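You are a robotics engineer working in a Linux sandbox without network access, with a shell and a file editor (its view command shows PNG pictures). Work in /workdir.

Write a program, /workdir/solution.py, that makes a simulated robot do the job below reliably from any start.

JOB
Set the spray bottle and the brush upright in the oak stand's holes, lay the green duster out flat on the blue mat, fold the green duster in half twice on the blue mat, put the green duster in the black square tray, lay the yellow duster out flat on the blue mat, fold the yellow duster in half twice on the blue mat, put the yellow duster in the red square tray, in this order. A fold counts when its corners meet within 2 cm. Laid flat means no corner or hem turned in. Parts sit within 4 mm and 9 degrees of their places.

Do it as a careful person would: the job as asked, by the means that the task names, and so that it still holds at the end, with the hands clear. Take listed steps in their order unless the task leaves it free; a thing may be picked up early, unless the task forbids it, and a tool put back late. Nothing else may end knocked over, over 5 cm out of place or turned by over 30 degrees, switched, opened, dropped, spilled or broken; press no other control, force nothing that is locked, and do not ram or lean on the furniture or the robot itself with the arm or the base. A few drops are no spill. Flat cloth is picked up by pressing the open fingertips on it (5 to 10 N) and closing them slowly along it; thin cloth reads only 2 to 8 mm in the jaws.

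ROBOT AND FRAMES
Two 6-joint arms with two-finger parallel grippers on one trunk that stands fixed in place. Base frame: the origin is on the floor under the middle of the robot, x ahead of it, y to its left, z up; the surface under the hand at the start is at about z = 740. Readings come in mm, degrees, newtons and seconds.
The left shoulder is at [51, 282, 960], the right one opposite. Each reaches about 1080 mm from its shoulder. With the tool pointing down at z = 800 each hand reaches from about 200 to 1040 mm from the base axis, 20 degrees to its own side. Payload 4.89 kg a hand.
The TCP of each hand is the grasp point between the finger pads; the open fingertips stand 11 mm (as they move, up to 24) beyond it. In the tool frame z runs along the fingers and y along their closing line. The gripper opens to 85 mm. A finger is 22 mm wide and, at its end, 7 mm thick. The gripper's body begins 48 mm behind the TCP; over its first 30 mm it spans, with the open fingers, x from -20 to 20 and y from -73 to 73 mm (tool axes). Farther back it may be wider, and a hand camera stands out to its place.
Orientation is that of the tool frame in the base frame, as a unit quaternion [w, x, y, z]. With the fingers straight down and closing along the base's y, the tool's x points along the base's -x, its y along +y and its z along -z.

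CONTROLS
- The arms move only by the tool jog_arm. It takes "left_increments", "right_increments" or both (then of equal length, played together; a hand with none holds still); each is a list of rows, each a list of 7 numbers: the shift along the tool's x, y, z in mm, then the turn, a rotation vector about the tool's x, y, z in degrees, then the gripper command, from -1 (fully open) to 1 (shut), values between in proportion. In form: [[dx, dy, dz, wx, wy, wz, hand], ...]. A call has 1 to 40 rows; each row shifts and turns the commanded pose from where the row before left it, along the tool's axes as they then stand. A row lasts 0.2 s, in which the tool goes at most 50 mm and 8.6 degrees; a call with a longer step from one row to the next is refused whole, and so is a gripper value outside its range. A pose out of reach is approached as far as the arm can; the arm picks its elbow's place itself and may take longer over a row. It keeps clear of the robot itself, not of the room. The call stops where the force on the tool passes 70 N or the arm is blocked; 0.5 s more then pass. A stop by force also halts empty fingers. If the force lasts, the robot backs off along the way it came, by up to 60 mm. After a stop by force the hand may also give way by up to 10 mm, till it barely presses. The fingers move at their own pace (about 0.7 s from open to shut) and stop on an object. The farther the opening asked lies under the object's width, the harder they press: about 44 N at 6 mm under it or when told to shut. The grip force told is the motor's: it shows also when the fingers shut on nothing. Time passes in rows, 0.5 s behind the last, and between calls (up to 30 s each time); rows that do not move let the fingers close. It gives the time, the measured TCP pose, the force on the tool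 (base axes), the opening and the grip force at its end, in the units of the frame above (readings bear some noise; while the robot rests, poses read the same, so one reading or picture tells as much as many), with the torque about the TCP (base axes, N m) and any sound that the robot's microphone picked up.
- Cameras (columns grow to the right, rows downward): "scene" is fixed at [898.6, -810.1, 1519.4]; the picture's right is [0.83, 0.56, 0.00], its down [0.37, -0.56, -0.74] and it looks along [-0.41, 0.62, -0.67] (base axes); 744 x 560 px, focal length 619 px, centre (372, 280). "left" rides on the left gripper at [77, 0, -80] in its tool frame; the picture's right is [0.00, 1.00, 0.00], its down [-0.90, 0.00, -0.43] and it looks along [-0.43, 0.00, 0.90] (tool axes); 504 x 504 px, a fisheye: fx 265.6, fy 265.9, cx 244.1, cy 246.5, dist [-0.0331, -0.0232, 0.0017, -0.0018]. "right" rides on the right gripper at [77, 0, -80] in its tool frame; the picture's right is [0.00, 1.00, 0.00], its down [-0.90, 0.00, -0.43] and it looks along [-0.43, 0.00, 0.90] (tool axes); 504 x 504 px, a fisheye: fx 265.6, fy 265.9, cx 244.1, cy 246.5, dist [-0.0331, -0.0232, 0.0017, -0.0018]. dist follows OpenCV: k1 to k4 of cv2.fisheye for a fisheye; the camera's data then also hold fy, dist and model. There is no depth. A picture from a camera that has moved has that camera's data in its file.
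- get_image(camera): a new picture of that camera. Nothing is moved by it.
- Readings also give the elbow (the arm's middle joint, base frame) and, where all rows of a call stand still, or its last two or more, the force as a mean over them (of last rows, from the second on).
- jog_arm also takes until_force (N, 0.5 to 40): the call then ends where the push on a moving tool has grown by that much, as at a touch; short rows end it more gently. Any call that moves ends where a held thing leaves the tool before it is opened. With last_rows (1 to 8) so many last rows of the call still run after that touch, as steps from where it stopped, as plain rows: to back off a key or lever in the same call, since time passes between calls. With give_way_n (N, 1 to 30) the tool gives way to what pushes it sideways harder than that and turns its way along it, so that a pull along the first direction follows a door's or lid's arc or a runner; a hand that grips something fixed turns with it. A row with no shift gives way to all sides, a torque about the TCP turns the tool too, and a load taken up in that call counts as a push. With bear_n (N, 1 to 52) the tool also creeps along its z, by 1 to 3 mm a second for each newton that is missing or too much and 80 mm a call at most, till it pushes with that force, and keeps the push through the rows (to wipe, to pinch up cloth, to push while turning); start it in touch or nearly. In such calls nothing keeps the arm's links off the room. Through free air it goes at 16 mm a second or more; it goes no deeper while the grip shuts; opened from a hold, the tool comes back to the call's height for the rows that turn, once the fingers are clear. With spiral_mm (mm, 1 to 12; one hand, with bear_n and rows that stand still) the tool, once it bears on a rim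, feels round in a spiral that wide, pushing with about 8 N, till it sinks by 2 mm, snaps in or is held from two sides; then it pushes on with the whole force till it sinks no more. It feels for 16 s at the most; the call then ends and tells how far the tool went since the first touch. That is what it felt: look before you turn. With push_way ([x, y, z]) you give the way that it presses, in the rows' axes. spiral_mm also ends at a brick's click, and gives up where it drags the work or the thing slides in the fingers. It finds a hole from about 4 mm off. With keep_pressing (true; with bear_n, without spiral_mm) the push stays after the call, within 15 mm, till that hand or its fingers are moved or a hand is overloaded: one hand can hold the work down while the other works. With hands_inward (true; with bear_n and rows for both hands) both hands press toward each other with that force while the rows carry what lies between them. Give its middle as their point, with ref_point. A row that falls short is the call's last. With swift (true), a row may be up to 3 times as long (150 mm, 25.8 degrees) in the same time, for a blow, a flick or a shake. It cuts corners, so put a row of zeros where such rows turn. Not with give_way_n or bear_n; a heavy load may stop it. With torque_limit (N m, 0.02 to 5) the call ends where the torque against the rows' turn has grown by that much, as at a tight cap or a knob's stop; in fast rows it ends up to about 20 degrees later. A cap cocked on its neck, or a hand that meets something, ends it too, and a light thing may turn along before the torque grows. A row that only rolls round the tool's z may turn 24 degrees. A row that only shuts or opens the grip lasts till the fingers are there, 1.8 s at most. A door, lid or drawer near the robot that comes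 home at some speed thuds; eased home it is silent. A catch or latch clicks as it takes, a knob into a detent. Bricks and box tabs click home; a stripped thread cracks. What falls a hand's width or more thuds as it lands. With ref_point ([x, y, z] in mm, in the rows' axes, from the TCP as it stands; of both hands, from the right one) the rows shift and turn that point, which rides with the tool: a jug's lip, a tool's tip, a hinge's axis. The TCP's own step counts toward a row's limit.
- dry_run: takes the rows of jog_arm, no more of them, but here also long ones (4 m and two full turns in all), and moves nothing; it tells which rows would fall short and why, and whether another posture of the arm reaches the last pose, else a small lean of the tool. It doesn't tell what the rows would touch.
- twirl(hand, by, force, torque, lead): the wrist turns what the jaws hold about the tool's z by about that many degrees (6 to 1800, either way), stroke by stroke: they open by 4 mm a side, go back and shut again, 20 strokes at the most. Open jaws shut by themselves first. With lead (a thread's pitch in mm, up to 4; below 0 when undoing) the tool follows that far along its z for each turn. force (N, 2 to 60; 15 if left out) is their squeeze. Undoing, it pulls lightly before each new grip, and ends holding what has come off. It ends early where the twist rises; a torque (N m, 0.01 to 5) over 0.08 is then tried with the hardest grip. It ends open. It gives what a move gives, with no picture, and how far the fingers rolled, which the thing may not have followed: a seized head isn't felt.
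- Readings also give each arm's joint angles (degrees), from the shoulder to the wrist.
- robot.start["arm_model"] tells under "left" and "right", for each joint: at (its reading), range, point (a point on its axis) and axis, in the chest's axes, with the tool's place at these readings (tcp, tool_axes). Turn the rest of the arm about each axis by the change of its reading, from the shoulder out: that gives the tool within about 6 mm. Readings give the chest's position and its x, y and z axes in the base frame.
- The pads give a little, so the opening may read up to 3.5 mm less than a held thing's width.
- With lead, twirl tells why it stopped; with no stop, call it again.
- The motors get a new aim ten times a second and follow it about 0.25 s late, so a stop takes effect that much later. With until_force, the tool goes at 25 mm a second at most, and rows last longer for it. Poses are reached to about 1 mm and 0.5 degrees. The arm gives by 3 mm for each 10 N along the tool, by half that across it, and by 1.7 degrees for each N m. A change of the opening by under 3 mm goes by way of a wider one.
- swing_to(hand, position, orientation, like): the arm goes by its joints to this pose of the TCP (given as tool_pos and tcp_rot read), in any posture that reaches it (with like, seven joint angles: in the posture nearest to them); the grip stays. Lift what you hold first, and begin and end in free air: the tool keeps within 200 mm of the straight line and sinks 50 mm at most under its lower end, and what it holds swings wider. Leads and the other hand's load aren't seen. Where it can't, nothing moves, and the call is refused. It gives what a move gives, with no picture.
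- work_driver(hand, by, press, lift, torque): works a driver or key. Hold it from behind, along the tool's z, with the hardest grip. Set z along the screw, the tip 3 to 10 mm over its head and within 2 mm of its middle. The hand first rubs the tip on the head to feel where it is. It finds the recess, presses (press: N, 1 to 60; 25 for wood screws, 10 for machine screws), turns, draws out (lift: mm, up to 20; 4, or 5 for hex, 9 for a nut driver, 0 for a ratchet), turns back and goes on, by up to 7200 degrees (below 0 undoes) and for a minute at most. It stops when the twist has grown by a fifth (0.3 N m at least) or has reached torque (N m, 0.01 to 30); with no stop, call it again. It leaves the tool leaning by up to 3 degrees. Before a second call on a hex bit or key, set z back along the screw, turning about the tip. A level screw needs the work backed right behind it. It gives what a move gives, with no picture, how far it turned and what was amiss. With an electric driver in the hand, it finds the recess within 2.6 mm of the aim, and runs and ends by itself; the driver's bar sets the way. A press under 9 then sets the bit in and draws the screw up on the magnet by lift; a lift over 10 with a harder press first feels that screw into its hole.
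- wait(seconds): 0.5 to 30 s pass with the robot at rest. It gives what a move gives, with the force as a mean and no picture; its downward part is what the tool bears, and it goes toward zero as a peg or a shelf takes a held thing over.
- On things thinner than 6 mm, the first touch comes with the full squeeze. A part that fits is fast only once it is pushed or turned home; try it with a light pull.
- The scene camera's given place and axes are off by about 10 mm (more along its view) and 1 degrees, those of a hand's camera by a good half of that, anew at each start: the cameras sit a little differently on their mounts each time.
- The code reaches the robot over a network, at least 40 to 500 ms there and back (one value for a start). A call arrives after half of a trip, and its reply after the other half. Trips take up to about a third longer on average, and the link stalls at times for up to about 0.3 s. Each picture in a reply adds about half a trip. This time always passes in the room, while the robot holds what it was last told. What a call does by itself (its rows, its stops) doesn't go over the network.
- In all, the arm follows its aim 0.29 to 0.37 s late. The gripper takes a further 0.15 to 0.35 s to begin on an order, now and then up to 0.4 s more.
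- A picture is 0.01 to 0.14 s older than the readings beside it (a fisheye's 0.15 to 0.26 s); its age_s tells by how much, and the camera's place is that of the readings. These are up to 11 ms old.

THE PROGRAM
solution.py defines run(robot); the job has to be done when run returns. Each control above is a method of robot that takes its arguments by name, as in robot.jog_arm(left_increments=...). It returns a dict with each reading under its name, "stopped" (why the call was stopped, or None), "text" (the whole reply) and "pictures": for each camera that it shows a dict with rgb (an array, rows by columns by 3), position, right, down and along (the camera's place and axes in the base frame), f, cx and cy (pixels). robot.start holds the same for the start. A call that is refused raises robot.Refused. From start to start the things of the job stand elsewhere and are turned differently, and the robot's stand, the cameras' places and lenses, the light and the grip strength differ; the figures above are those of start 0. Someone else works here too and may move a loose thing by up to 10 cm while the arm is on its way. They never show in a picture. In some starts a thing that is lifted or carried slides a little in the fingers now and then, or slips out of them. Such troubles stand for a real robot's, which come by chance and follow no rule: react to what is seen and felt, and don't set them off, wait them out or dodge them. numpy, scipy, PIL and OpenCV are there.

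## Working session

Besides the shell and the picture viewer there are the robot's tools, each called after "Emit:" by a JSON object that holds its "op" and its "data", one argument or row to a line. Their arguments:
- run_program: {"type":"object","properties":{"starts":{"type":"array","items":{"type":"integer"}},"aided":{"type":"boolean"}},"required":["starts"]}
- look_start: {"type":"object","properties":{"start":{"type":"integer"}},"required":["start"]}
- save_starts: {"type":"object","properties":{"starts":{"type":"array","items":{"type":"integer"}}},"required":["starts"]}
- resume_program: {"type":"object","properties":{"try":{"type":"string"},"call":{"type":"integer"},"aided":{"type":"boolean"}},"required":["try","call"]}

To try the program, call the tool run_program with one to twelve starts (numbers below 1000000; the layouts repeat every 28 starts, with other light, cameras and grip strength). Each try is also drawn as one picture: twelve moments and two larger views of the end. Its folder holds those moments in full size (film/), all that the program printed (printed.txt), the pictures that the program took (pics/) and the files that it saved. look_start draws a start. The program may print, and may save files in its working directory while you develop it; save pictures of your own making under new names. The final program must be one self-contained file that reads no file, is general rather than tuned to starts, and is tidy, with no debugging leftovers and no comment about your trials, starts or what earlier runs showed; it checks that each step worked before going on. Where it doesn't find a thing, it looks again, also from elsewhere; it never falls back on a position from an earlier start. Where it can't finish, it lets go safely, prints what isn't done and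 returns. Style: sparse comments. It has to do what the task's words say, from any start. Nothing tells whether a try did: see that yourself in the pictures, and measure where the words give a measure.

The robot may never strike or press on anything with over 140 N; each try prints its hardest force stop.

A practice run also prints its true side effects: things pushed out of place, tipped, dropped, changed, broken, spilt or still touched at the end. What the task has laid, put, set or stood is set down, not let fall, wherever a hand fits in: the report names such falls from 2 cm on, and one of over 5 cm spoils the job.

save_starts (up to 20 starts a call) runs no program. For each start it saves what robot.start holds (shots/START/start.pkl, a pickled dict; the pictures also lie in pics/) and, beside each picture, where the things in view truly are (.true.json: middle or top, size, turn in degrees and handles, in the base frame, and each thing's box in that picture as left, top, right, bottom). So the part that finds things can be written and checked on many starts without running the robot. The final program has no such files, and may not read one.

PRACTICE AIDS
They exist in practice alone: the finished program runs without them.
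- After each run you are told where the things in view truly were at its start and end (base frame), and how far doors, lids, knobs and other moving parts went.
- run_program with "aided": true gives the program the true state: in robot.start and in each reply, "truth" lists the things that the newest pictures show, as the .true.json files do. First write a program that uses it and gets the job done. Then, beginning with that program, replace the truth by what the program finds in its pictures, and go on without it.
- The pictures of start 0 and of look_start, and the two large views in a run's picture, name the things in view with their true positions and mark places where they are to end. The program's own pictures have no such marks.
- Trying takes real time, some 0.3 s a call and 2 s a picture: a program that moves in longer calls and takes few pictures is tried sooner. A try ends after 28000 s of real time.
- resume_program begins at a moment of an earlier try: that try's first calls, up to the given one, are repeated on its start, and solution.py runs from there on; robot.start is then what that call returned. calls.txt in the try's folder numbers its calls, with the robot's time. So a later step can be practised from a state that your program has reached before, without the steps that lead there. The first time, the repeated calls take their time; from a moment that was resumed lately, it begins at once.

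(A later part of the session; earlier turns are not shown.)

Emit:
{"op": "run_program", "data": {
  "starts": [124,125,126,127,128,129,130,131,132,133,134,135]
}}

```text
start 124: the program ran to its end; ended at 583 s after 282 calls; force stops 0; side effects: none; picture: runs/057_start124/film.png
truly, at the start (base frame, mm): oak stand middle [897.0, -408.0, 756.0], turned 159.0 degrees; spray bottle middle [737.0, -453.0, 790.0], turned -26.0 degrees; dusting brush middle [661.0, -470.0, 780.0], turned 59.0 degrees; green duster middle [615.0, 381.0, 751.0]; blue mat top [735.0, 45.0, 742.0], turned -90.0 degrees; duster tray black top [616.0, -261.0, 744.0], turned -87.0 degrees; yellow duster middle [874.0, 402.0, 753.0]; duster tray red top [870.0, -240.0, 744.0], turned -78.0 degrees; square tray middle [616.0, -261.0, 750.0], turned -87.0 degrees; square tray middle [870.0, -240.0, 750.0], turned -78.0 degrees
truly, at the end (base frame, mm): oak stand middle [898.0, -408.0, 756.0], turned 159.0 degrees; spray bottle middle [922.0, -417.0, 798.0], turned -23.0 degrees; dusting brush middle [873.0, -398.0, 788.0], turned 46.0 degrees; green duster middle [616.0, -257.0, 756.0]; blue mat top [735.0, 45.0, 742.0], turned -90.0 degrees; duster tray black top [616.0, -261.0, 744.0], turned -87.0 degrees; yellow duster middle [869.0, -239.0, 758.0]; duster tray red top [869.0, -240.0, 744.0], turned -78.0 degrees; square tray middle [616.0, -261.0, 750.0], turned -87.0 degrees

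start 125: the program ran to its end; ended at 630 s after 304 calls; force stops 0; side effects: none; picture: runs/057_start125/film.png
truly, at the start (base frame, mm): oak stand middle [979.0, -520.0, 756.0], turned 66.0 degrees; spray bottle middle [811.0, -515.0, 790.0], turned 94.0 degrees; dusting brush middle [734.0, -461.0, 780.0], turned -69.0 degrees; green duster middle [716.0, 314.0, 751.0]; blue mat top [835.0, -5.0, 742.0], turned -90.0 degrees; duster tray black top [726.0, -300.0, 744.0], turned -95.0 degrees; yellow duster middle [982.0, 350.0, 753.0]; duster tray red top [955.0, -321.0, 744.0], turned -77.0 degrees
truly, at the end (base frame, mm): oak stand middle [979.0, -520.0, 756.0], turned 66.0 degrees; spray bottle middle [969.0, -543.0, 798.0], turned 94.0 degrees; dusting brush middle [991.0, -495.0, 788.0], turned -10.0 degrees; green duster middle [722.0, -293.0, 756.0]; blue mat top [835.0, -5.0, 742.0], turned -90.0 degrees; duster tray black top [726.0, -300.0, 744.0], turned -95.0 degrees; yellow duster middle [956.0, -317.0, 757.0]; duster tray red top [955.0, -321.0, 744.0], turned -77.0 degrees

start 126: the program ran to its end; ended at 718 s after 354 calls; force stops 0; side effects: none; picture: runs/057_start126/film.png
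truly, at the start (base frame, mm): oak stand middle [619.0, -449.0, 756.0], turned 133.0 degrees; spray bottle middle [473.0, -461.0, 790.0], turned -116.0 degrees; dusting brush middle [468.0, -389.0, 780.0], turned 56.0 degrees; green duster middle [513.0, 365.0, 751.0]; blue mat top [635.0, 45.0, 742.0], turned -90.0 degrees; duster tray black top [540.0, -229.0, 744.0], turned -90.0 degrees; yellow duster middle [780.0, 429.0, 753.0]; duster tray red top [760.0, -260.0, 744.0], turned -103.0 degrees; square tray middle [760.0, -260.0, 750.0], turned -103.0 degrees; square tray middle [540.0, -229.0, 750.0], turned -90.0 degrees
truly, at the end (base frame, mm): oak stand middle [619.0, -449.0, 756.0], turned 133.0 degrees; spray bottle middle [634.0, -465.0, 798.0], turned -75.0 degrees; dusting brush middle [600.0, -429.0, 788.0], turned 11.0 degrees; green duster middle [538.0, -224.0, 757.0]; blue mat top [635.0, 45.0, 742.0], turned -90.0 degrees; duster tray black top [540.0, -229.0, 744.0], turned -90.0 degrees; yellow duster middle [760.0, -261.0, 757.0]; duster tray red top [760.0, -260.0, 744.0], turned -103.0 degrees; square tray middle [540.0, -229.0, 750.0], turned -90.0 degrees

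start 127: the program ran to its end; ended at 667 s after 298 calls; force stops 0; side effects: none; picture: runs/057_start127/film.png
truly, at the start (base frame, mm): oak stand middle [844.0, -475.0, 756.0], turned -24.0 degrees; spray bottle middle [530.0, -464.0, 790.0], turned 12.0 degrees; dusting brush middle [616.0, -480.0, 780.0], turned 95.0 degrees; green duster middle [623.0, 338.0, 751.0]; blue mat top [735.0, -5.0, 742.0], turned -90.0 degrees; duster tray black top [617.0, -329.0, 744.0], turned -92.0 degrees; yellow duster middle [896.0, 296.0, 753.0]; duster tray red top [854.0, -306.0, 744.0], turned -96.0 degrees; square tray middle [617.0, -329.0, 750.0], turned -92.0 degrees; square tray middle [854.0, -306.0, 750.0], turned -96.0 degrees
truly, at the end (base frame, mm): oak stand middle [844.0, -475.0, 756.0], turned -24.0 degrees; spray bottle middle [820.0, -465.0, 798.0], turned 14.0 degrees; dusting brush middle [871.0, -486.0, 788.0], turned 86.0 degrees; green duster middle [618.0, -323.0, 757.0]; blue mat top [735.0, -5.0, 742.0], turned -90.0 degrees; duster tray black top [617.0, -329.0, 744.0], turned -92.0 degrees; yellow duster middle [854.0, -299.0, 757.0]; duster tray red top [854.0, -306.0, 744.0], turned -96.0 degrees; square tray middle [617.0, -329.0, 750.0], turned -92.0 degrees

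start 128: the program ran to its end; ended at 511 s after 257 calls; force stops 0; side effects: none; picture: runs/057_start128/film.png
truly, at the start (base frame, mm): oak stand middle [777.0, -433.0, 756.0], turned -39.0 degrees; spray bottle middle [510.0, -463.0, 790.0], turned 140.0 degrees; dusting brush middle [622.0, -493.0, 780.0], turned 128.0 degrees; green duster middle [568.0, 398.0, 751.0]; blue mat top [685.0, 45.0, 742.0], turned -90.0 degrees; duster tray black top [575.0, -248.0, 744.0], turned -81.0 degrees; yellow duster middle [864.0, 416.0, 753.0]; duster tray red top [803.0, -265.0, 744.0], turned -83.0 degrees; square tray middle [575.0, -248.0, 750.0], turned -81.0 degrees; square tray middle [803.0, -265.0, 750.0], turned -83.0 degrees
truly, at the end (base frame, mm): oak stand middle [777.0, -433.0, 756.0], turned -39.0 degrees; spray bottle middle [758.0, -418.0, 798.0], turned 146.0 degrees; dusting brush middle [801.0, -450.0, 788.0], turned 103.0 degrees; green duster middle [572.0, -244.0, 757.0]; blue mat top [685.0, 45.0, 742.0], turned -90.0 degrees; duster tray black top [575.0, -248.0, 744.0], turned -81.0 degrees; yellow duster middle [802.0, -260.0, 757.0]; duster tray red top [803.0, -265.0, 744.0], turned -83.0 degrees; square tray middle [575.0, -248.0, 750.0], turned -81.0 degrees

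start 129: the program ran to its end; ended at 573 s after 298 calls; force stops 0; side effects: none; picture: runs/057_start129/film.png
truly, at the start (base frame, mm): oak stand middle [716.0, -435.0, 756.0], turned 93.0 degrees; spray bottle middle [530.0, -473.0, 790.0], turned -49.0 degrees; dusting brush middle [637.0, -410.0, 780.0], turned 148.0 degrees; green duster middle [569.0, 412.0, 751.0]; blue mat top [685.0, 45.0, 742.0], turned -90.0 degrees; duster tray black top [573.0, -245.0, 744.0], turned -81.0 degrees; yellow duster middle [836.0, 399.0, 753.0]; duster tray red top [780.0, -235.0, 744.0], turned -90.0 degrees; square tray middle [573.0, -245.0, 750.0], turned -81.0 degrees; square tray middle [780.0, -235.0, 750.0], turned -90.0 degrees
truly, at the end (base frame, mm): oak stand middle [717.0, -436.0, 756.0], turned 92.0 degrees; spray bottle middle [719.0, -460.0, 798.0], turned -47.0 degrees; dusting brush middle [715.0, -409.0, 788.0], turned 69.0 degrees; green duster middle [574.0, -241.0, 756.0]; blue mat top [685.0, 45.0, 742.0], turned -90.0 degrees; duster tray black top [573.0, -245.0, 744.0], turned -81.0 degrees; yellow duster middle [784.0, -232.0, 757.0]; duster tray red top [780.0, -235.0, 744.0], turned -90.0 degrees; square tray middle [573.0, -245.0, 750.0], turned -81.0 degrees

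start 130: the program ran to its end; ended at 461 s after 249 calls; force stops 0; side effects: none; picture: runs/057_start130/film.png
truly, at the start (base frame, mm): oak stand middle [787.0, -473.0, 756.0], turned -63.0 degrees; spray bottle middle [691.0, -479.0, 790.0], turned 17.0 degrees; dusting brush middle [613.0, -461.0, 780.0], turned 123.0 degrees; green duster middle [525.0, 322.0, 751.0]; blue mat top [635.0, -5.0, 742.0], turned -90.0 degrees; duster tray black top [528.0, -283.0, 744.0], turned -86.0 degrees; yellow duster middle [803.0, 366.0, 753.0]; duster tray red top [723.0, -285.0, 744.0], turned -91.0 degrees; square tray middle [528.0, -283.0, 750.0], turned -86.0 degrees; square tray middle [723.0, -285.0, 750.0], turned -91.0 degrees
truly, at the end (base frame, mm): oak stand middle [787.0, -473.0, 756.0], turned -63.0 degrees; spray bottle middle [776.0, -452.0, 798.0], turned 20.0 degrees; dusting brush middle [800.0, -499.0, 788.0], turned 71.0 degrees; green duster middle [527.0, -279.0, 756.0]; blue mat top [635.0, -5.0, 742.0], turned -90.0 degrees; duster tray black top [528.0, -283.0, 744.0], turned -86.0 degrees; yellow duster middle [723.0, -283.0, 758.0]; duster tray red top [722.0, -285.0, 744.0], turned -91.0 degrees; square tray middle [528.0, -283.0, 750.0], turned -86.0 degrees

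start 131: the program ran to its end; ended at 805 s after 380 calls; force stops 1, the hardest at 79 N; side effects: none; picture: runs/057_start131/film.png
truly, at the start (base frame, mm): oak stand middle [754.0, -481.0, 756.0], turned -30.0 degrees; spray bottle middle [534.0, -422.0, 790.0], turned 38.0 degrees; dusting brush middle [641.0, -522.0, 780.0], turned -132.0 degrees; green duster middle [520.0, 391.0, 751.0]; blue mat top [635.0, -5.0, 742.0], turned -90.0 degrees; duster tray black top [540.0, -290.0, 744.0], turned -91.0 degrees; yellow duster middle [814.0, 320.0, 753.0]; duster tray red top [812.0, -287.0, 744.0], turned -70.0 degrees; square tray middle [540.0, -290.0, 750.0], turned -91.0 degrees; square tray middle [812.0, -287.0, 750.0], turned -70.0 degrees
truly, at the end (base frame, mm): oak stand middle [754.0, -481.0, 756.0], turned -30.0 degrees; spray bottle middle [735.0, -470.0, 798.0], turned 34.0 degrees; dusting brush middle [778.0, -496.0, 788.0], turned -149.0 degrees; green duster middle [537.0, -285.0, 757.0]; blue mat top [635.0, -5.0, 742.0], turned -90.0 degrees; duster tray black top [540.0, -289.0, 744.0], turned -91.0 degrees; yellow duster middle [810.0, -285.0, 757.0]; duster tray red top [812.0, -286.0, 744.0], turned -70.0 degrees; square tray middle [540.0, -289.0, 750.0], turned -91.0 degrees

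start 132: the program ran to its end; ended at 523 s after 256 calls; force stops 0; side effects: none; picture: runs/057_start132/film.png
truly, at the start (base frame, mm): oak stand middle [899.0, -409.0, 756.0], turned 41.0 degrees; spray bottle middle [679.0, -426.0, 790.0], turned 136.0 degrees; dusting brush middle [596.0, -507.0, 780.0], turned -60.0 degrees; green duster middle [577.0, 387.0, 751.0]; blue mat top [685.0, 45.0, 742.0], turned -90.0 degrees; duster tray black top [558.0, -240.0, 744.0], turned -91.0 degrees; yellow duster middle [864.0, 386.0, 753.0]; duster tray red top [782.0, -231.0, 744.0], turned -93.0 degrees; square tray middle [558.0, -240.0, 750.0], turned -91.0 degrees; square tray middle [782.0, -231.0, 750.0], turned -93.0 degrees
truly, at the end (base frame, mm): oak stand middle [899.0, -409.0, 756.0], turned 41.0 degrees; spray bottle middle [881.0, -424.0, 798.0], turned 136.0 degrees; dusting brush middle [921.0, -389.0, 788.0], turned -19.0 degrees; green duster middle [555.0, -238.0, 757.0]; blue mat top [685.0, 45.0, 742.0], turned -90.0 degrees; duster tray black top [557.0, -240.0, 744.0], turned -91.0 degrees; yellow duster middle [781.0, -231.0, 759.0]; duster tray red top [782.0, -231.0, 744.0], turned -93.0 degrees; square tray middle [557.0, -240.0, 750.0], turned -91.0 degrees

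start 133: the program ran to its end; ended at 586 s after 319 calls; force stops 0; side effects: none; picture: runs/057_start133/film.png
truly, at the start (base frame, mm): oak stand middle [841.0, -477.0, 756.0], turned -180.0 degrees; spray bottle middle [487.0, -487.0, 790.0], turned -111.0 degrees; dusting brush middle [655.0, -521.0, 780.0], turned 139.0 degrees; green duster middle [521.0, 314.0, 751.0]; blue mat top [635.0, -5.0, 742.0], turned -90.0 degrees; duster tray black top [538.0, -316.0, 744.0], turned -93.0 degrees; yellow duster middle [796.0, 371.0, 753.0]; duster tray red top [729.0, -289.0, 744.0], turned -90.0 degrees; square tray middle [729.0, -289.0, 750.0], turned -90.0 degrees; square tray middle [538.0, -316.0, 750.0], turned -93.0 degrees
truly, at the end (base frame, mm): oak stand middle [841.0, -477.0, 756.0], turned -180.0 degrees; spray bottle middle [865.0, -477.0, 798.0], turned -106.0 degrees; dusting brush middle [814.0, -478.0, 788.0], turned 144.0 degrees; green duster middle [549.0, -312.0, 757.0]; blue mat top [635.0, -5.0, 742.0], turned -90.0 degrees; duster tray black top [538.0, -316.0, 744.0], turned -93.0 degrees; yellow duster middle [731.0, -286.0, 757.0]; duster tray red top [729.0, -289.0, 744.0], turned -90.0 degrees; square tray middle [538.0, -316.0, 750.0], turned -93.0 degrees

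start 134: the program ran to its end; ended at 530 s after 263 calls; force stops 0; side effects: none; picture: runs/057_start134/film.png
truly, at the start (base frame, mm): oak stand middle [839.0, -450.0, 756.0], turned -40.0 degrees; spray bottle middle [627.0, -520.0, 790.0], turned 153.0 degrees; dusting brush middle [623.0, -439.0, 780.0], turned 105.0 degrees; green duster middle [674.0, 345.0, 751.0]; blue mat top [785.0, -5.0, 742.0], turned -90.0 degrees; duster tray black top [666.0, -284.0, 744.0], turned -87.0 degrees; yellow duster middle [947.0, 345.0, 753.0]; duster tray red top [878.0, -289.0, 744.0], turned -90.0 degrees; square tray middle [666.0, -284.0, 750.0], turned -87.0 degrees; square tray middle [878.0, -289.0, 750.0], turned -90.0 degrees
truly, at the end (base frame, mm): oak stand middle [839.0, -450.0, 756.0], turned -40.0 degrees; spray bottle middle [820.0, -435.0, 798.0], turned -168.0 degrees; dusting brush middle [861.0, -468.0, 788.0], turned 74.0 degrees; green duster middle [666.0, -279.0, 756.0]; blue mat top [785.0, -5.0, 742.0], turned -90.0 degrees; duster tray black top [666.0, -284.0, 744.0], turned -87.0 degrees; yellow duster middle [875.0, -289.0, 757.0]; duster tray red top [878.0, -289.0, 744.0], turned -90.0 degrees; square tray middle [666.0, -284.0, 750.0], turned -87.0 degrees

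start 135: the program ran to its end; ended at 588 s after 301 calls; force stops 0; side effects: none; picture: runs/057_start135/film.png
truly, at the start (base frame, mm): oak stand middle [743.0, -518.0, 756.0], turned 179.0 degrees; spray bottle middle [854.0, -437.0, 790.0], turned -143.0 degrees; dusting brush middle [701.0, -449.0, 780.0], turned -20.0 degrees; green duster middle [734.0, 358.0, 751.0]; blue mat top [835.0, -5.0, 742.0], turned -90.0 degrees; duster tray black top [723.0, -304.0, 744.0], turned -84.0 degrees; yellow duster middle [1023.0, 313.0, 753.0]; duster tray red top [965.0, -291.0, 744.0], turned -83.0 degrees; square tray middle [723.0, -304.0, 750.0], turned -84.0 degrees
truly, at the end (base frame, mm): oak stand middle [743.0, -518.0, 756.0], turned 179.0 degrees; spray bottle middle [768.0, -518.0, 798.0], turned -150.0 degrees; dusting brush middle [716.0, -517.0, 788.0], turned -26.0 degrees; green duster middle [721.0, -299.0, 756.0]; blue mat top [835.0, -5.0, 742.0], turned -90.0 degrees; duster tray black top [723.0, -304.0, 744.0], turned -84.0 degrees; yellow duster middle [963.0, -287.0, 757.0]; duster tray red top [965.0, -291.0, 744.0], turned -83.0 degrees
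```

```bash
cd /workdir/dev; python3 fv.py '057*'; head -5 ../runs/057_start124/calls.txt | cut -c1-200
```

```text
124 o o o s49 s49 s64 s65 s66 F33 G17 T18 | s45 s46 s62 s65 F33 G17 G17 T18 
125 o o o o o o s49 s66 F33 G17 G17 T18 | s45 s46 s61 s65 s66 s65 F33 G17 G16 T17 
126 o s49 s66 s66 s65 F33 G17 G17 T18 | s41 s46 s46 s59 s65 s65 s64 s66 s66 s66 F62 F64 s66 s66 s66 s65 F33 G18 G17 T18 
127 o s49 s66 F33 G17 G17 T18 | s45 s46 s46 s65 s65 s65 s66 s66 F33 G17 G17 T18 
128 o o s49 s66 F33 G17 T19 | s41 s46 s63 s65 F33 G17 G17 T18 
129 o s49 s49 s65 s65 s65 s66 s66 s66 F34 G18 G17 T19 | s43 s46 s62 s65 s65 s65 F33 G17 G17 T18 
130 o o s49 s66 F33 G17 G16 T18 | s44 s46 s63 s65 F33 G17 G17 T18 
131 o o s49 s66 s66 s66 F33 G17 G17 T18 | s42 s46 s46 s56 s66 s66 s65 s65 s65 s65 s66 s66 s66 s66 s66 s65 F33 G30 s34 G17 G17 T18 
132 o o s49 s66 F33 G17 G17 T18 | s44 s46 s63 s65 F34 G17 G17 T18 
133 o o o o s49 s66 F33 G17 G17 T19 | s42 s46 s46 s57 s65 s66 F33 G17 G17 T18 
134 o o s49 s66 F33 G17 G16 T18 | s45 s46 s62 s65 F33 G17 G17 T18 
135 o o o s49 s66 F33 G18 G17 T19 | s44 s46 s63 s65 s65 s64 s66 s66 F33 G17 G16 T17 
1 2.4 s jog_arm
2 4.5 s jog_arm
3 4.8 s get_image
4 6.7 s jog_arm
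5 6.9 s get_image
```

View /workdir/v/m.png

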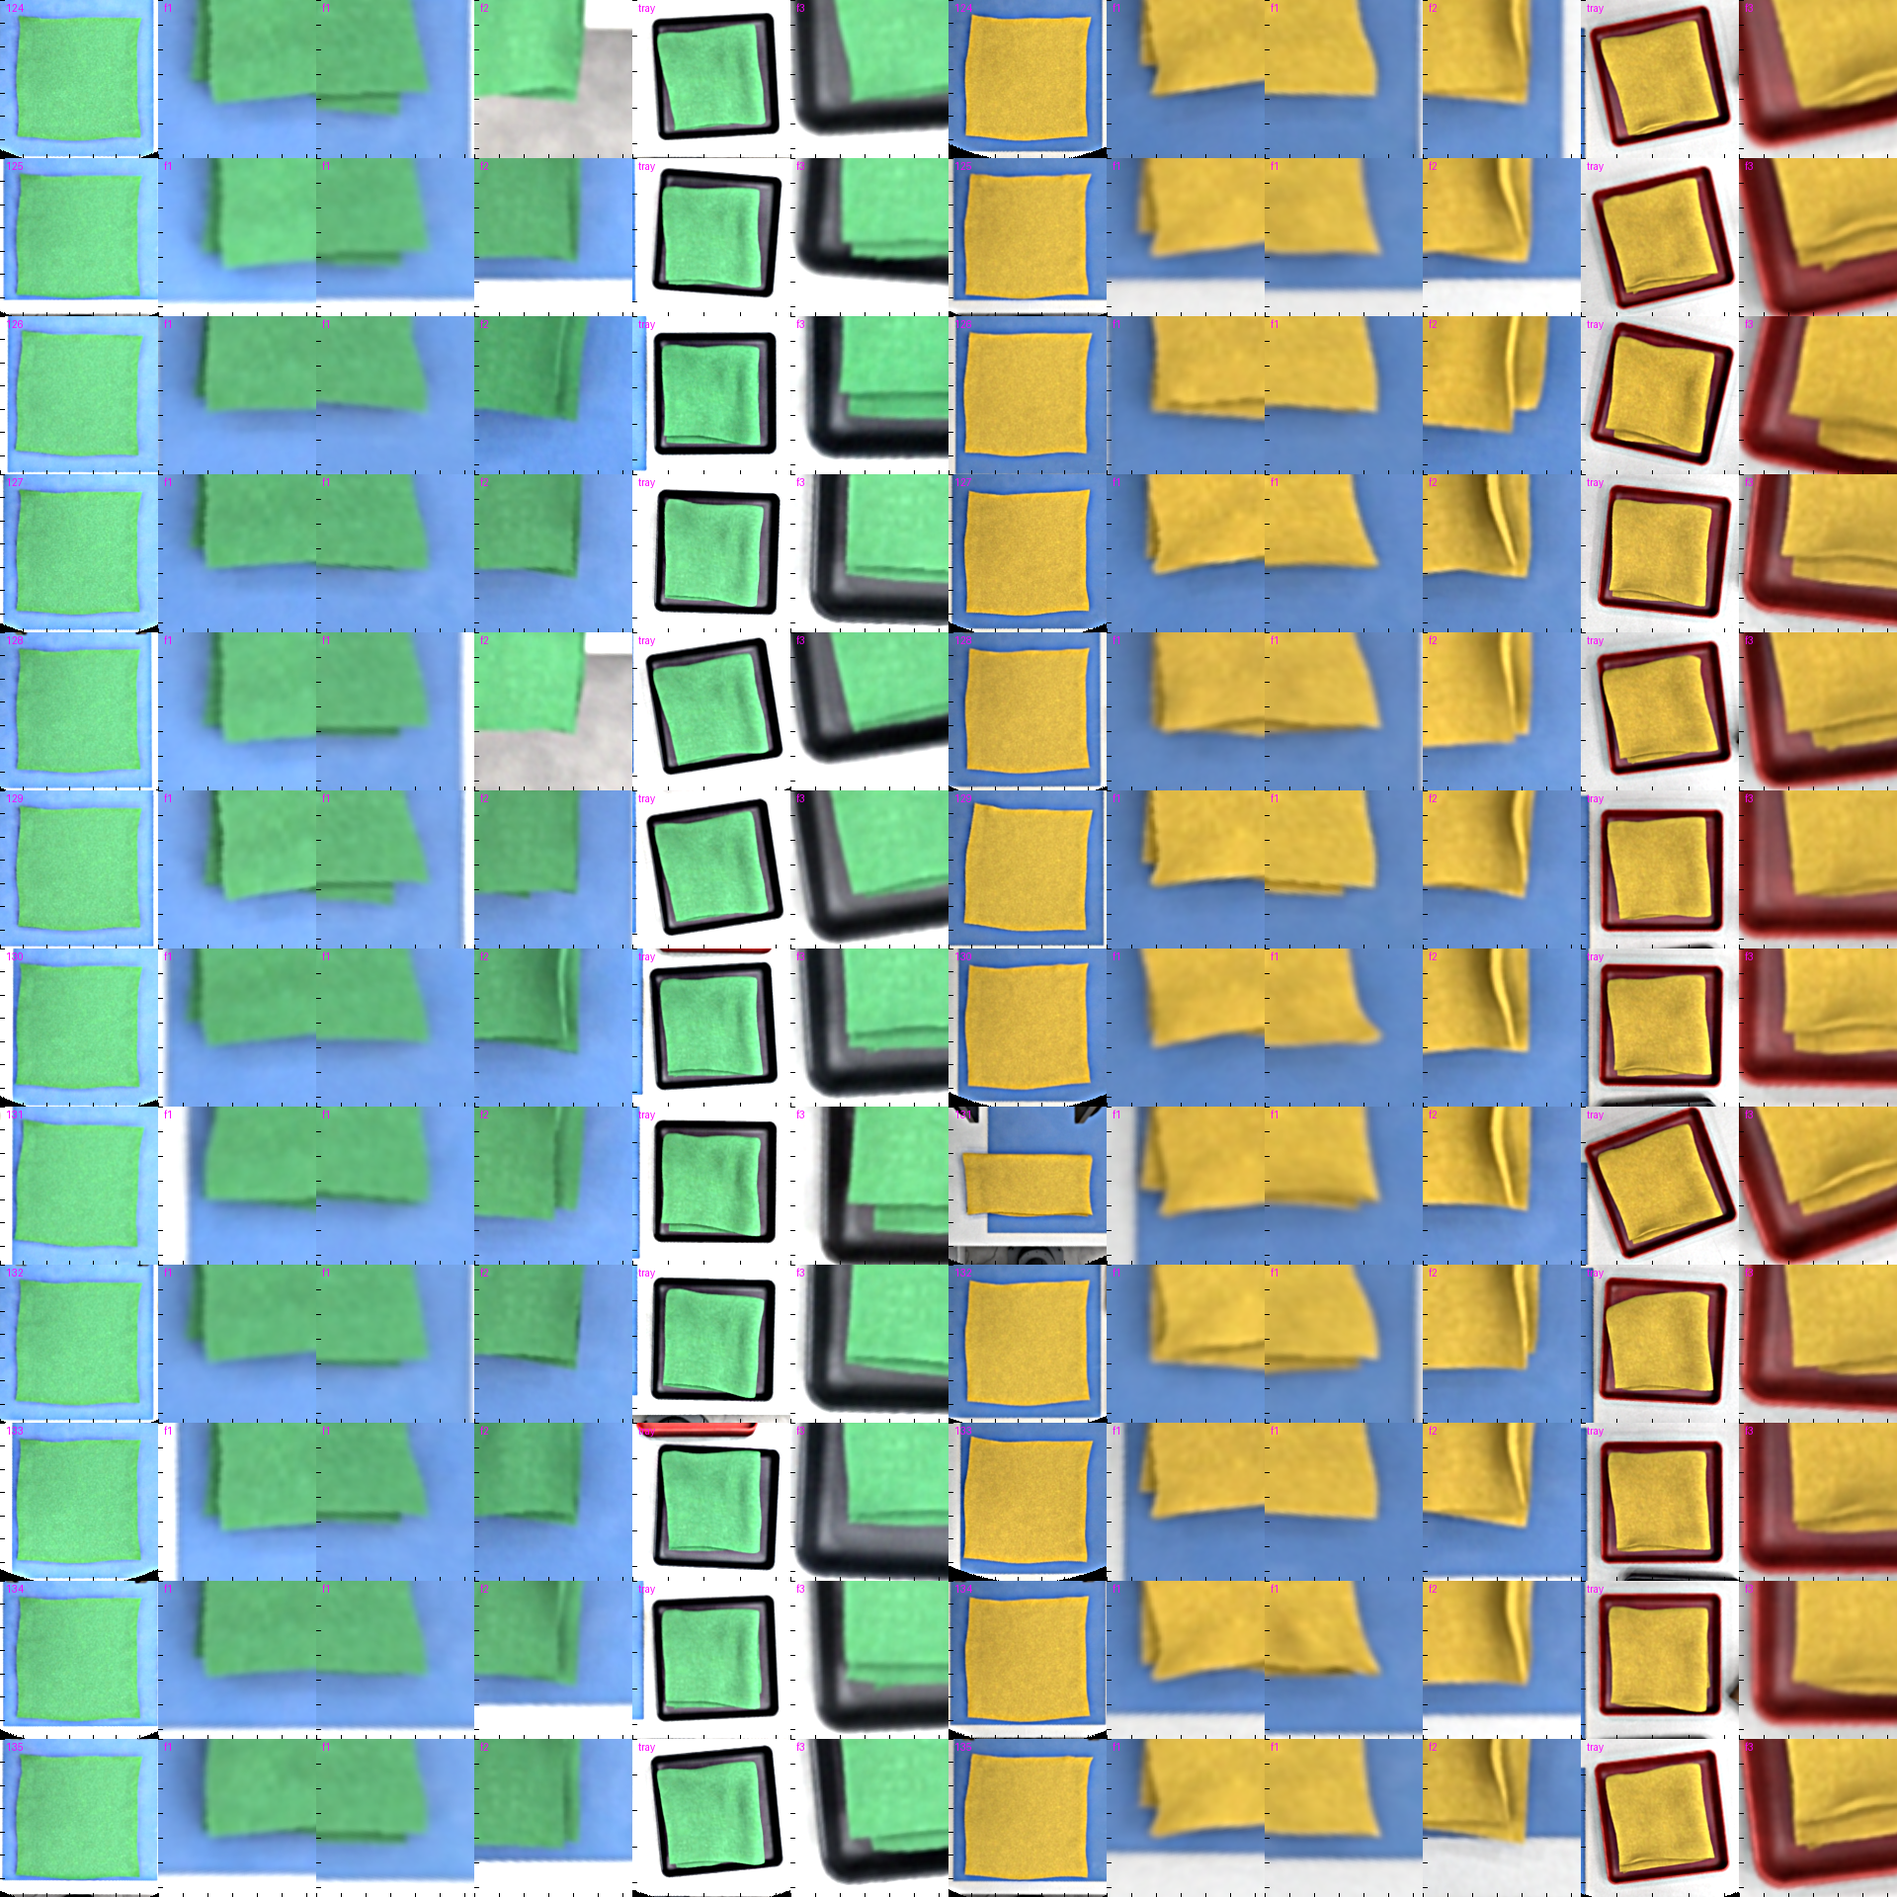

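```bash
cd /workdir/runs; grep -h FRONT 053_start10[2359]/log.txt | cut -c1-200; grep -n -B14 "its limit" 053_start103/log.txt | cut -c1-190 | head -9; grep "NOTE" 053_start103/log.txt | sed -E 's/sides.*area//' | cut -c1-140 | tail -16; awk '$1>=336 && $1<=350' 053_start103/err.txt; ls 057_start131/pics/*.png | tail -26 | xargs -n1 basename | tr '\n' ' '; sed -n 318,350p 057_start131/calls.txt | tr '\n' ';'
```

```text
FRONT [396.1 396.1 397.1 396.1 396.1 396.1 396.1] [ 426.6 -174.5]
FRONT [395.5 395.5 396.5 395.5 395.5 395.5 395.5] [ 426.  -174.2]
FRONT [395. 395. 395. 395. 395. 396. 395.] [ 425.5 -174.3]
FRONT [396.5 395.5 396.5 396.5 395.5 395.5 395.5] [ 426.  -174.8]
422-#333 t=602.4 rise:562<park:566<see:1018<finish:1416  | r [457.7, -90.0, 889.7] F[0.5, 0.6, 0.1] w70.5  
423-#334 t=605.4 park:568<see:1018<finish:1416  | r [396.8, -519.6, 994.1] F[-0.1, -0.2, 0.9] w85.3  
424-#335 t=608.9 look_from:556<see:1020<finish:1416  | l [577.9, 23.0, 907.1] F[-1.0, -0.1, -0.5] w85.0  
425-#336 PIC left look_from:557<see:1020<finish:1416
426-NOTE fold1 yellow c [[468, -108], [597, -107], [600, 163], [473, 152]] sides [129.  270.  128.  259.5] size [130.9 275.4] area 33285 dent 5.1 blunt 21 shear 8 None
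427-#337 t=611.1 scoop:1046<fold_second:1301<finish:1405  | l [522.0, 149.4, 829.4] F[0.4, 0.1, 0.1] w39.5  
428-#338 PIC left scoop:1048<fold_second:1301<finish:1405
429-HEM left 0.0
430-#339 t=613.0 scoop:1055<fold_second:1301<finish:1405  | l [522.0, 149.4, 782.2] F[-0.3, 0.4, 0.5] w39.5  
NOTE stow green c [[459, -339], [599, -345], [607, -213], [475, -214]]  18586 dent 2.3 blunt 31 shear 11 None
NOTE sheet yellow c [[763, 181], [907, 195], [895, 447], [719, 443]]  45640 dent 7.8 blunt 43 shear -9 None
NOTE sheet yellow c [[760, 181], [907, 194], [894, 448], [717, 443]]  45990 dent 7.9 blunt 39 shear -8 None
NOTE sheet yellow c [[521, -146], [712, -120], [709, 139], [481, 108]]  54576 dent 9.6 blunt 24 shear 11 None
NOTE sheet yellow c [[456, -109], [714, -113], [725, 143], [468, 152]]  65816 dent 7.1 blunt 15 shear 5 None
NOTE sheet yellow c [[465, -112], [721, -115], [722, 139], [465, 147]]  65794 dent 9.2 blunt 16 shear -5 None
NOTE fold1 yellow c [[479, -106], [726, -109], [724, 139], [475, 147]]  62872 dent 8.2 blunt 22 shear -8 None
NOTE sheet yellow c [[477, -109], [728, -112], [726, 141], [474, 149]]  65039 dent 8.3 blunt 21 shear -8 None
NOTE sheet yellow c [[469, -121], [727, -118], [726, 142], [469, 137]]  66479 dent 7.7 blunt 16 shear 4 None
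NOTE sheet yellow c [[466, -104], [723, -117], [730, 140], [475, 155]]  66287 dent 8.3 blunt 20 shear -6 None
NOTE fold1 yellow c [[468, -108], [597, -107], [600, 163], [473, 152]]  33285 dent 5.1 blunt 21 shear 8 None
NOTE fold2 yellow c [[466, -79], [590, -83], [601, 176], [478, 172]]  30989 dent 5.4 blunt 19 shear 6 None
NOTE fold1 yellow c [[464, -85], [593, -87], [605, 179], [477, 174]]  33288 dent 5.2 blunt 20 shear 7 None
NOTE fold2 yellow c [[465, -92], [586, -109], [595, 30], [467, 41]]  17539 dent 6.8 blunt 23 shear -9 None
NOTE pushed yellow c [[357, -81], [473, -106], [479, 31], [355, 29]]  16043 dent 4.8 blunt 28 shear -9 None
NOTE stow yellow c [[761, -370], [888, -320], [847, -197], [728, -252]]  17946 dent 2.1 blunt 31 shear 14 None
337 l [-0.7  0.3 -2.2] [ 0.2  0.1 -0.5]
339 l [-0.7  0.3 -1.4] [ 0.2  0.1 -0.5]
340 l [-0.4  0.8 -1.4] [ 0.2  0.1 -0.5]
341 l [ 0.2  0.5 -1.4] [ 0.2  0.1 -0.5]
342 l [-0.4 -0.3 -0.4] [ 0.2  0.1 -0.5]
343 l [-0.4  0.9 -1.2] [ 0.2  0.1 -0.5]
346 l [ 1.1 -0.1 -9.3] [0. 0. 0.]
348 l [ 0.7 -0.7 -2.4] [0.1 0.1 0.1]
349 l [ 1.5 -0.3 -0.9] [ 0.  -0.   0.1]
350 l [ 1.3 -0.5  0.2] [ 0.1 -0.   0.1]
322_right.png 337_left.png 339_left.png 341_left.png 343_left.png 344_right.png 353_left.png 354_right.png 360_left.png 362_left.png 374_right.png 376_right.png 378_right.png 380_right.png 384_left.png 386_left.png 395_left.png 398_left.png 403_right.png 405_right.png 407_right.png 409_right.png 411_right.png 418_right.png 423_right.png 428_right.png 318 666.1 s jog_arm;319 668.8 s jog_arm;320 670.0 s jog_arm;321 671.5 s jog_arm;322 672.9 s jog_arm;323 676.6 s jog_arm;324 677.8 s jog_arm;325 679.9 s jog_arm;326 682.3 s jog_arm;327 682.6 s get_image;328 684.8 s jog_arm;329 685.1 s get_image;330 687.9 s jog_arm;331 688.2 s get_image;332 691.5 s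 jog_arm;333 691.9 s get_image;334 693.4 s jog_arm;335 696.9 s jog_arm;336 699.8 s jog_arm;337 700.1 s get_image;338 702.6 s jog_arm;339 702.9 s get_image;340 705.0 s jog_arm;341 706.4 s jog_arm;342 707.8 s jog_arm;343 709.1 s jog_arm;344 711.7 s jog_arm;345 714.4 s jog_arm;346 718.8 s jog_arm;347 719.1 s get_image;348 722.2 s jog_arm;349 725.7 s jog_arm;350 726.0 s get_image;
```

```bash
cd /workdir; ls; ls dev; wc -l solution.py dev/p*.py; cmp solution.py dev/final.py && echo same
```

```text
dev
pics
runs
shots
solution.py
start0
v
bak1
cal.pkl
cam.py
cl.sh
colstat.py
cor.py
dbg.py
e1.py
e2.py
e3.py
e4.py
e5.py
e6.py
e7.py
f1g.py
f2v.py
fin.sh
final.py
fv.py
held.py
hv.py
hv2.py
inf.py
lat.npy
lat.py
lay.py
lg.sh
lw.py
ly.py
ly2.py
ly3.py
m_all.py
m_cloth.py
m_dry.py
m_f1.py
m_f2.py
m_it.py
m_items.py
m_loop.py
m_sp.py
m_t.py
m_x.py
m_x1.py
mk.sh
mont.py
nr.py
o2.py
o3.py
obl.py
old2_p5.py
old3_p5.py
old4_p5.py
old5_p4.py
old5_p5.py
old6_p5.py
old_p4.py
old_p5.py
p1_base.py
p2_vision.py
p3_motion.py
p4_items.py
p4_items_old.py
p5_cloth.py
p6_run.py
par.py
raw.py
seq.py
sheets.py
shots.py
st.py
sum.sh
sv.py
t_br.py
t_br2.py
t_br3.py
t_br4.py
t_cal.py
t_cr.py
t_edge.py
t_f2.py
t_find.py
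t_flat.py
t_in.py
t_ortho.py
t_raw.py
t_route.py
t_sl.py
t_sl2.py
t_sl3.py
t_st.py
top.py
tr2.py
tri.pkl
tri.py
tri2.py
xlib.py
  1447 solution.py
   120 dev/p1_base.py
   346 dev/p2_vision.py
   101 dev/p3_motion.py
   383 dev/p4_items.py
   303 dev/p4_items_old.py
   494 dev/p5_cloth.py
    34 dev/p6_run.py
     1 dev/par.py
  3229 total
same
```

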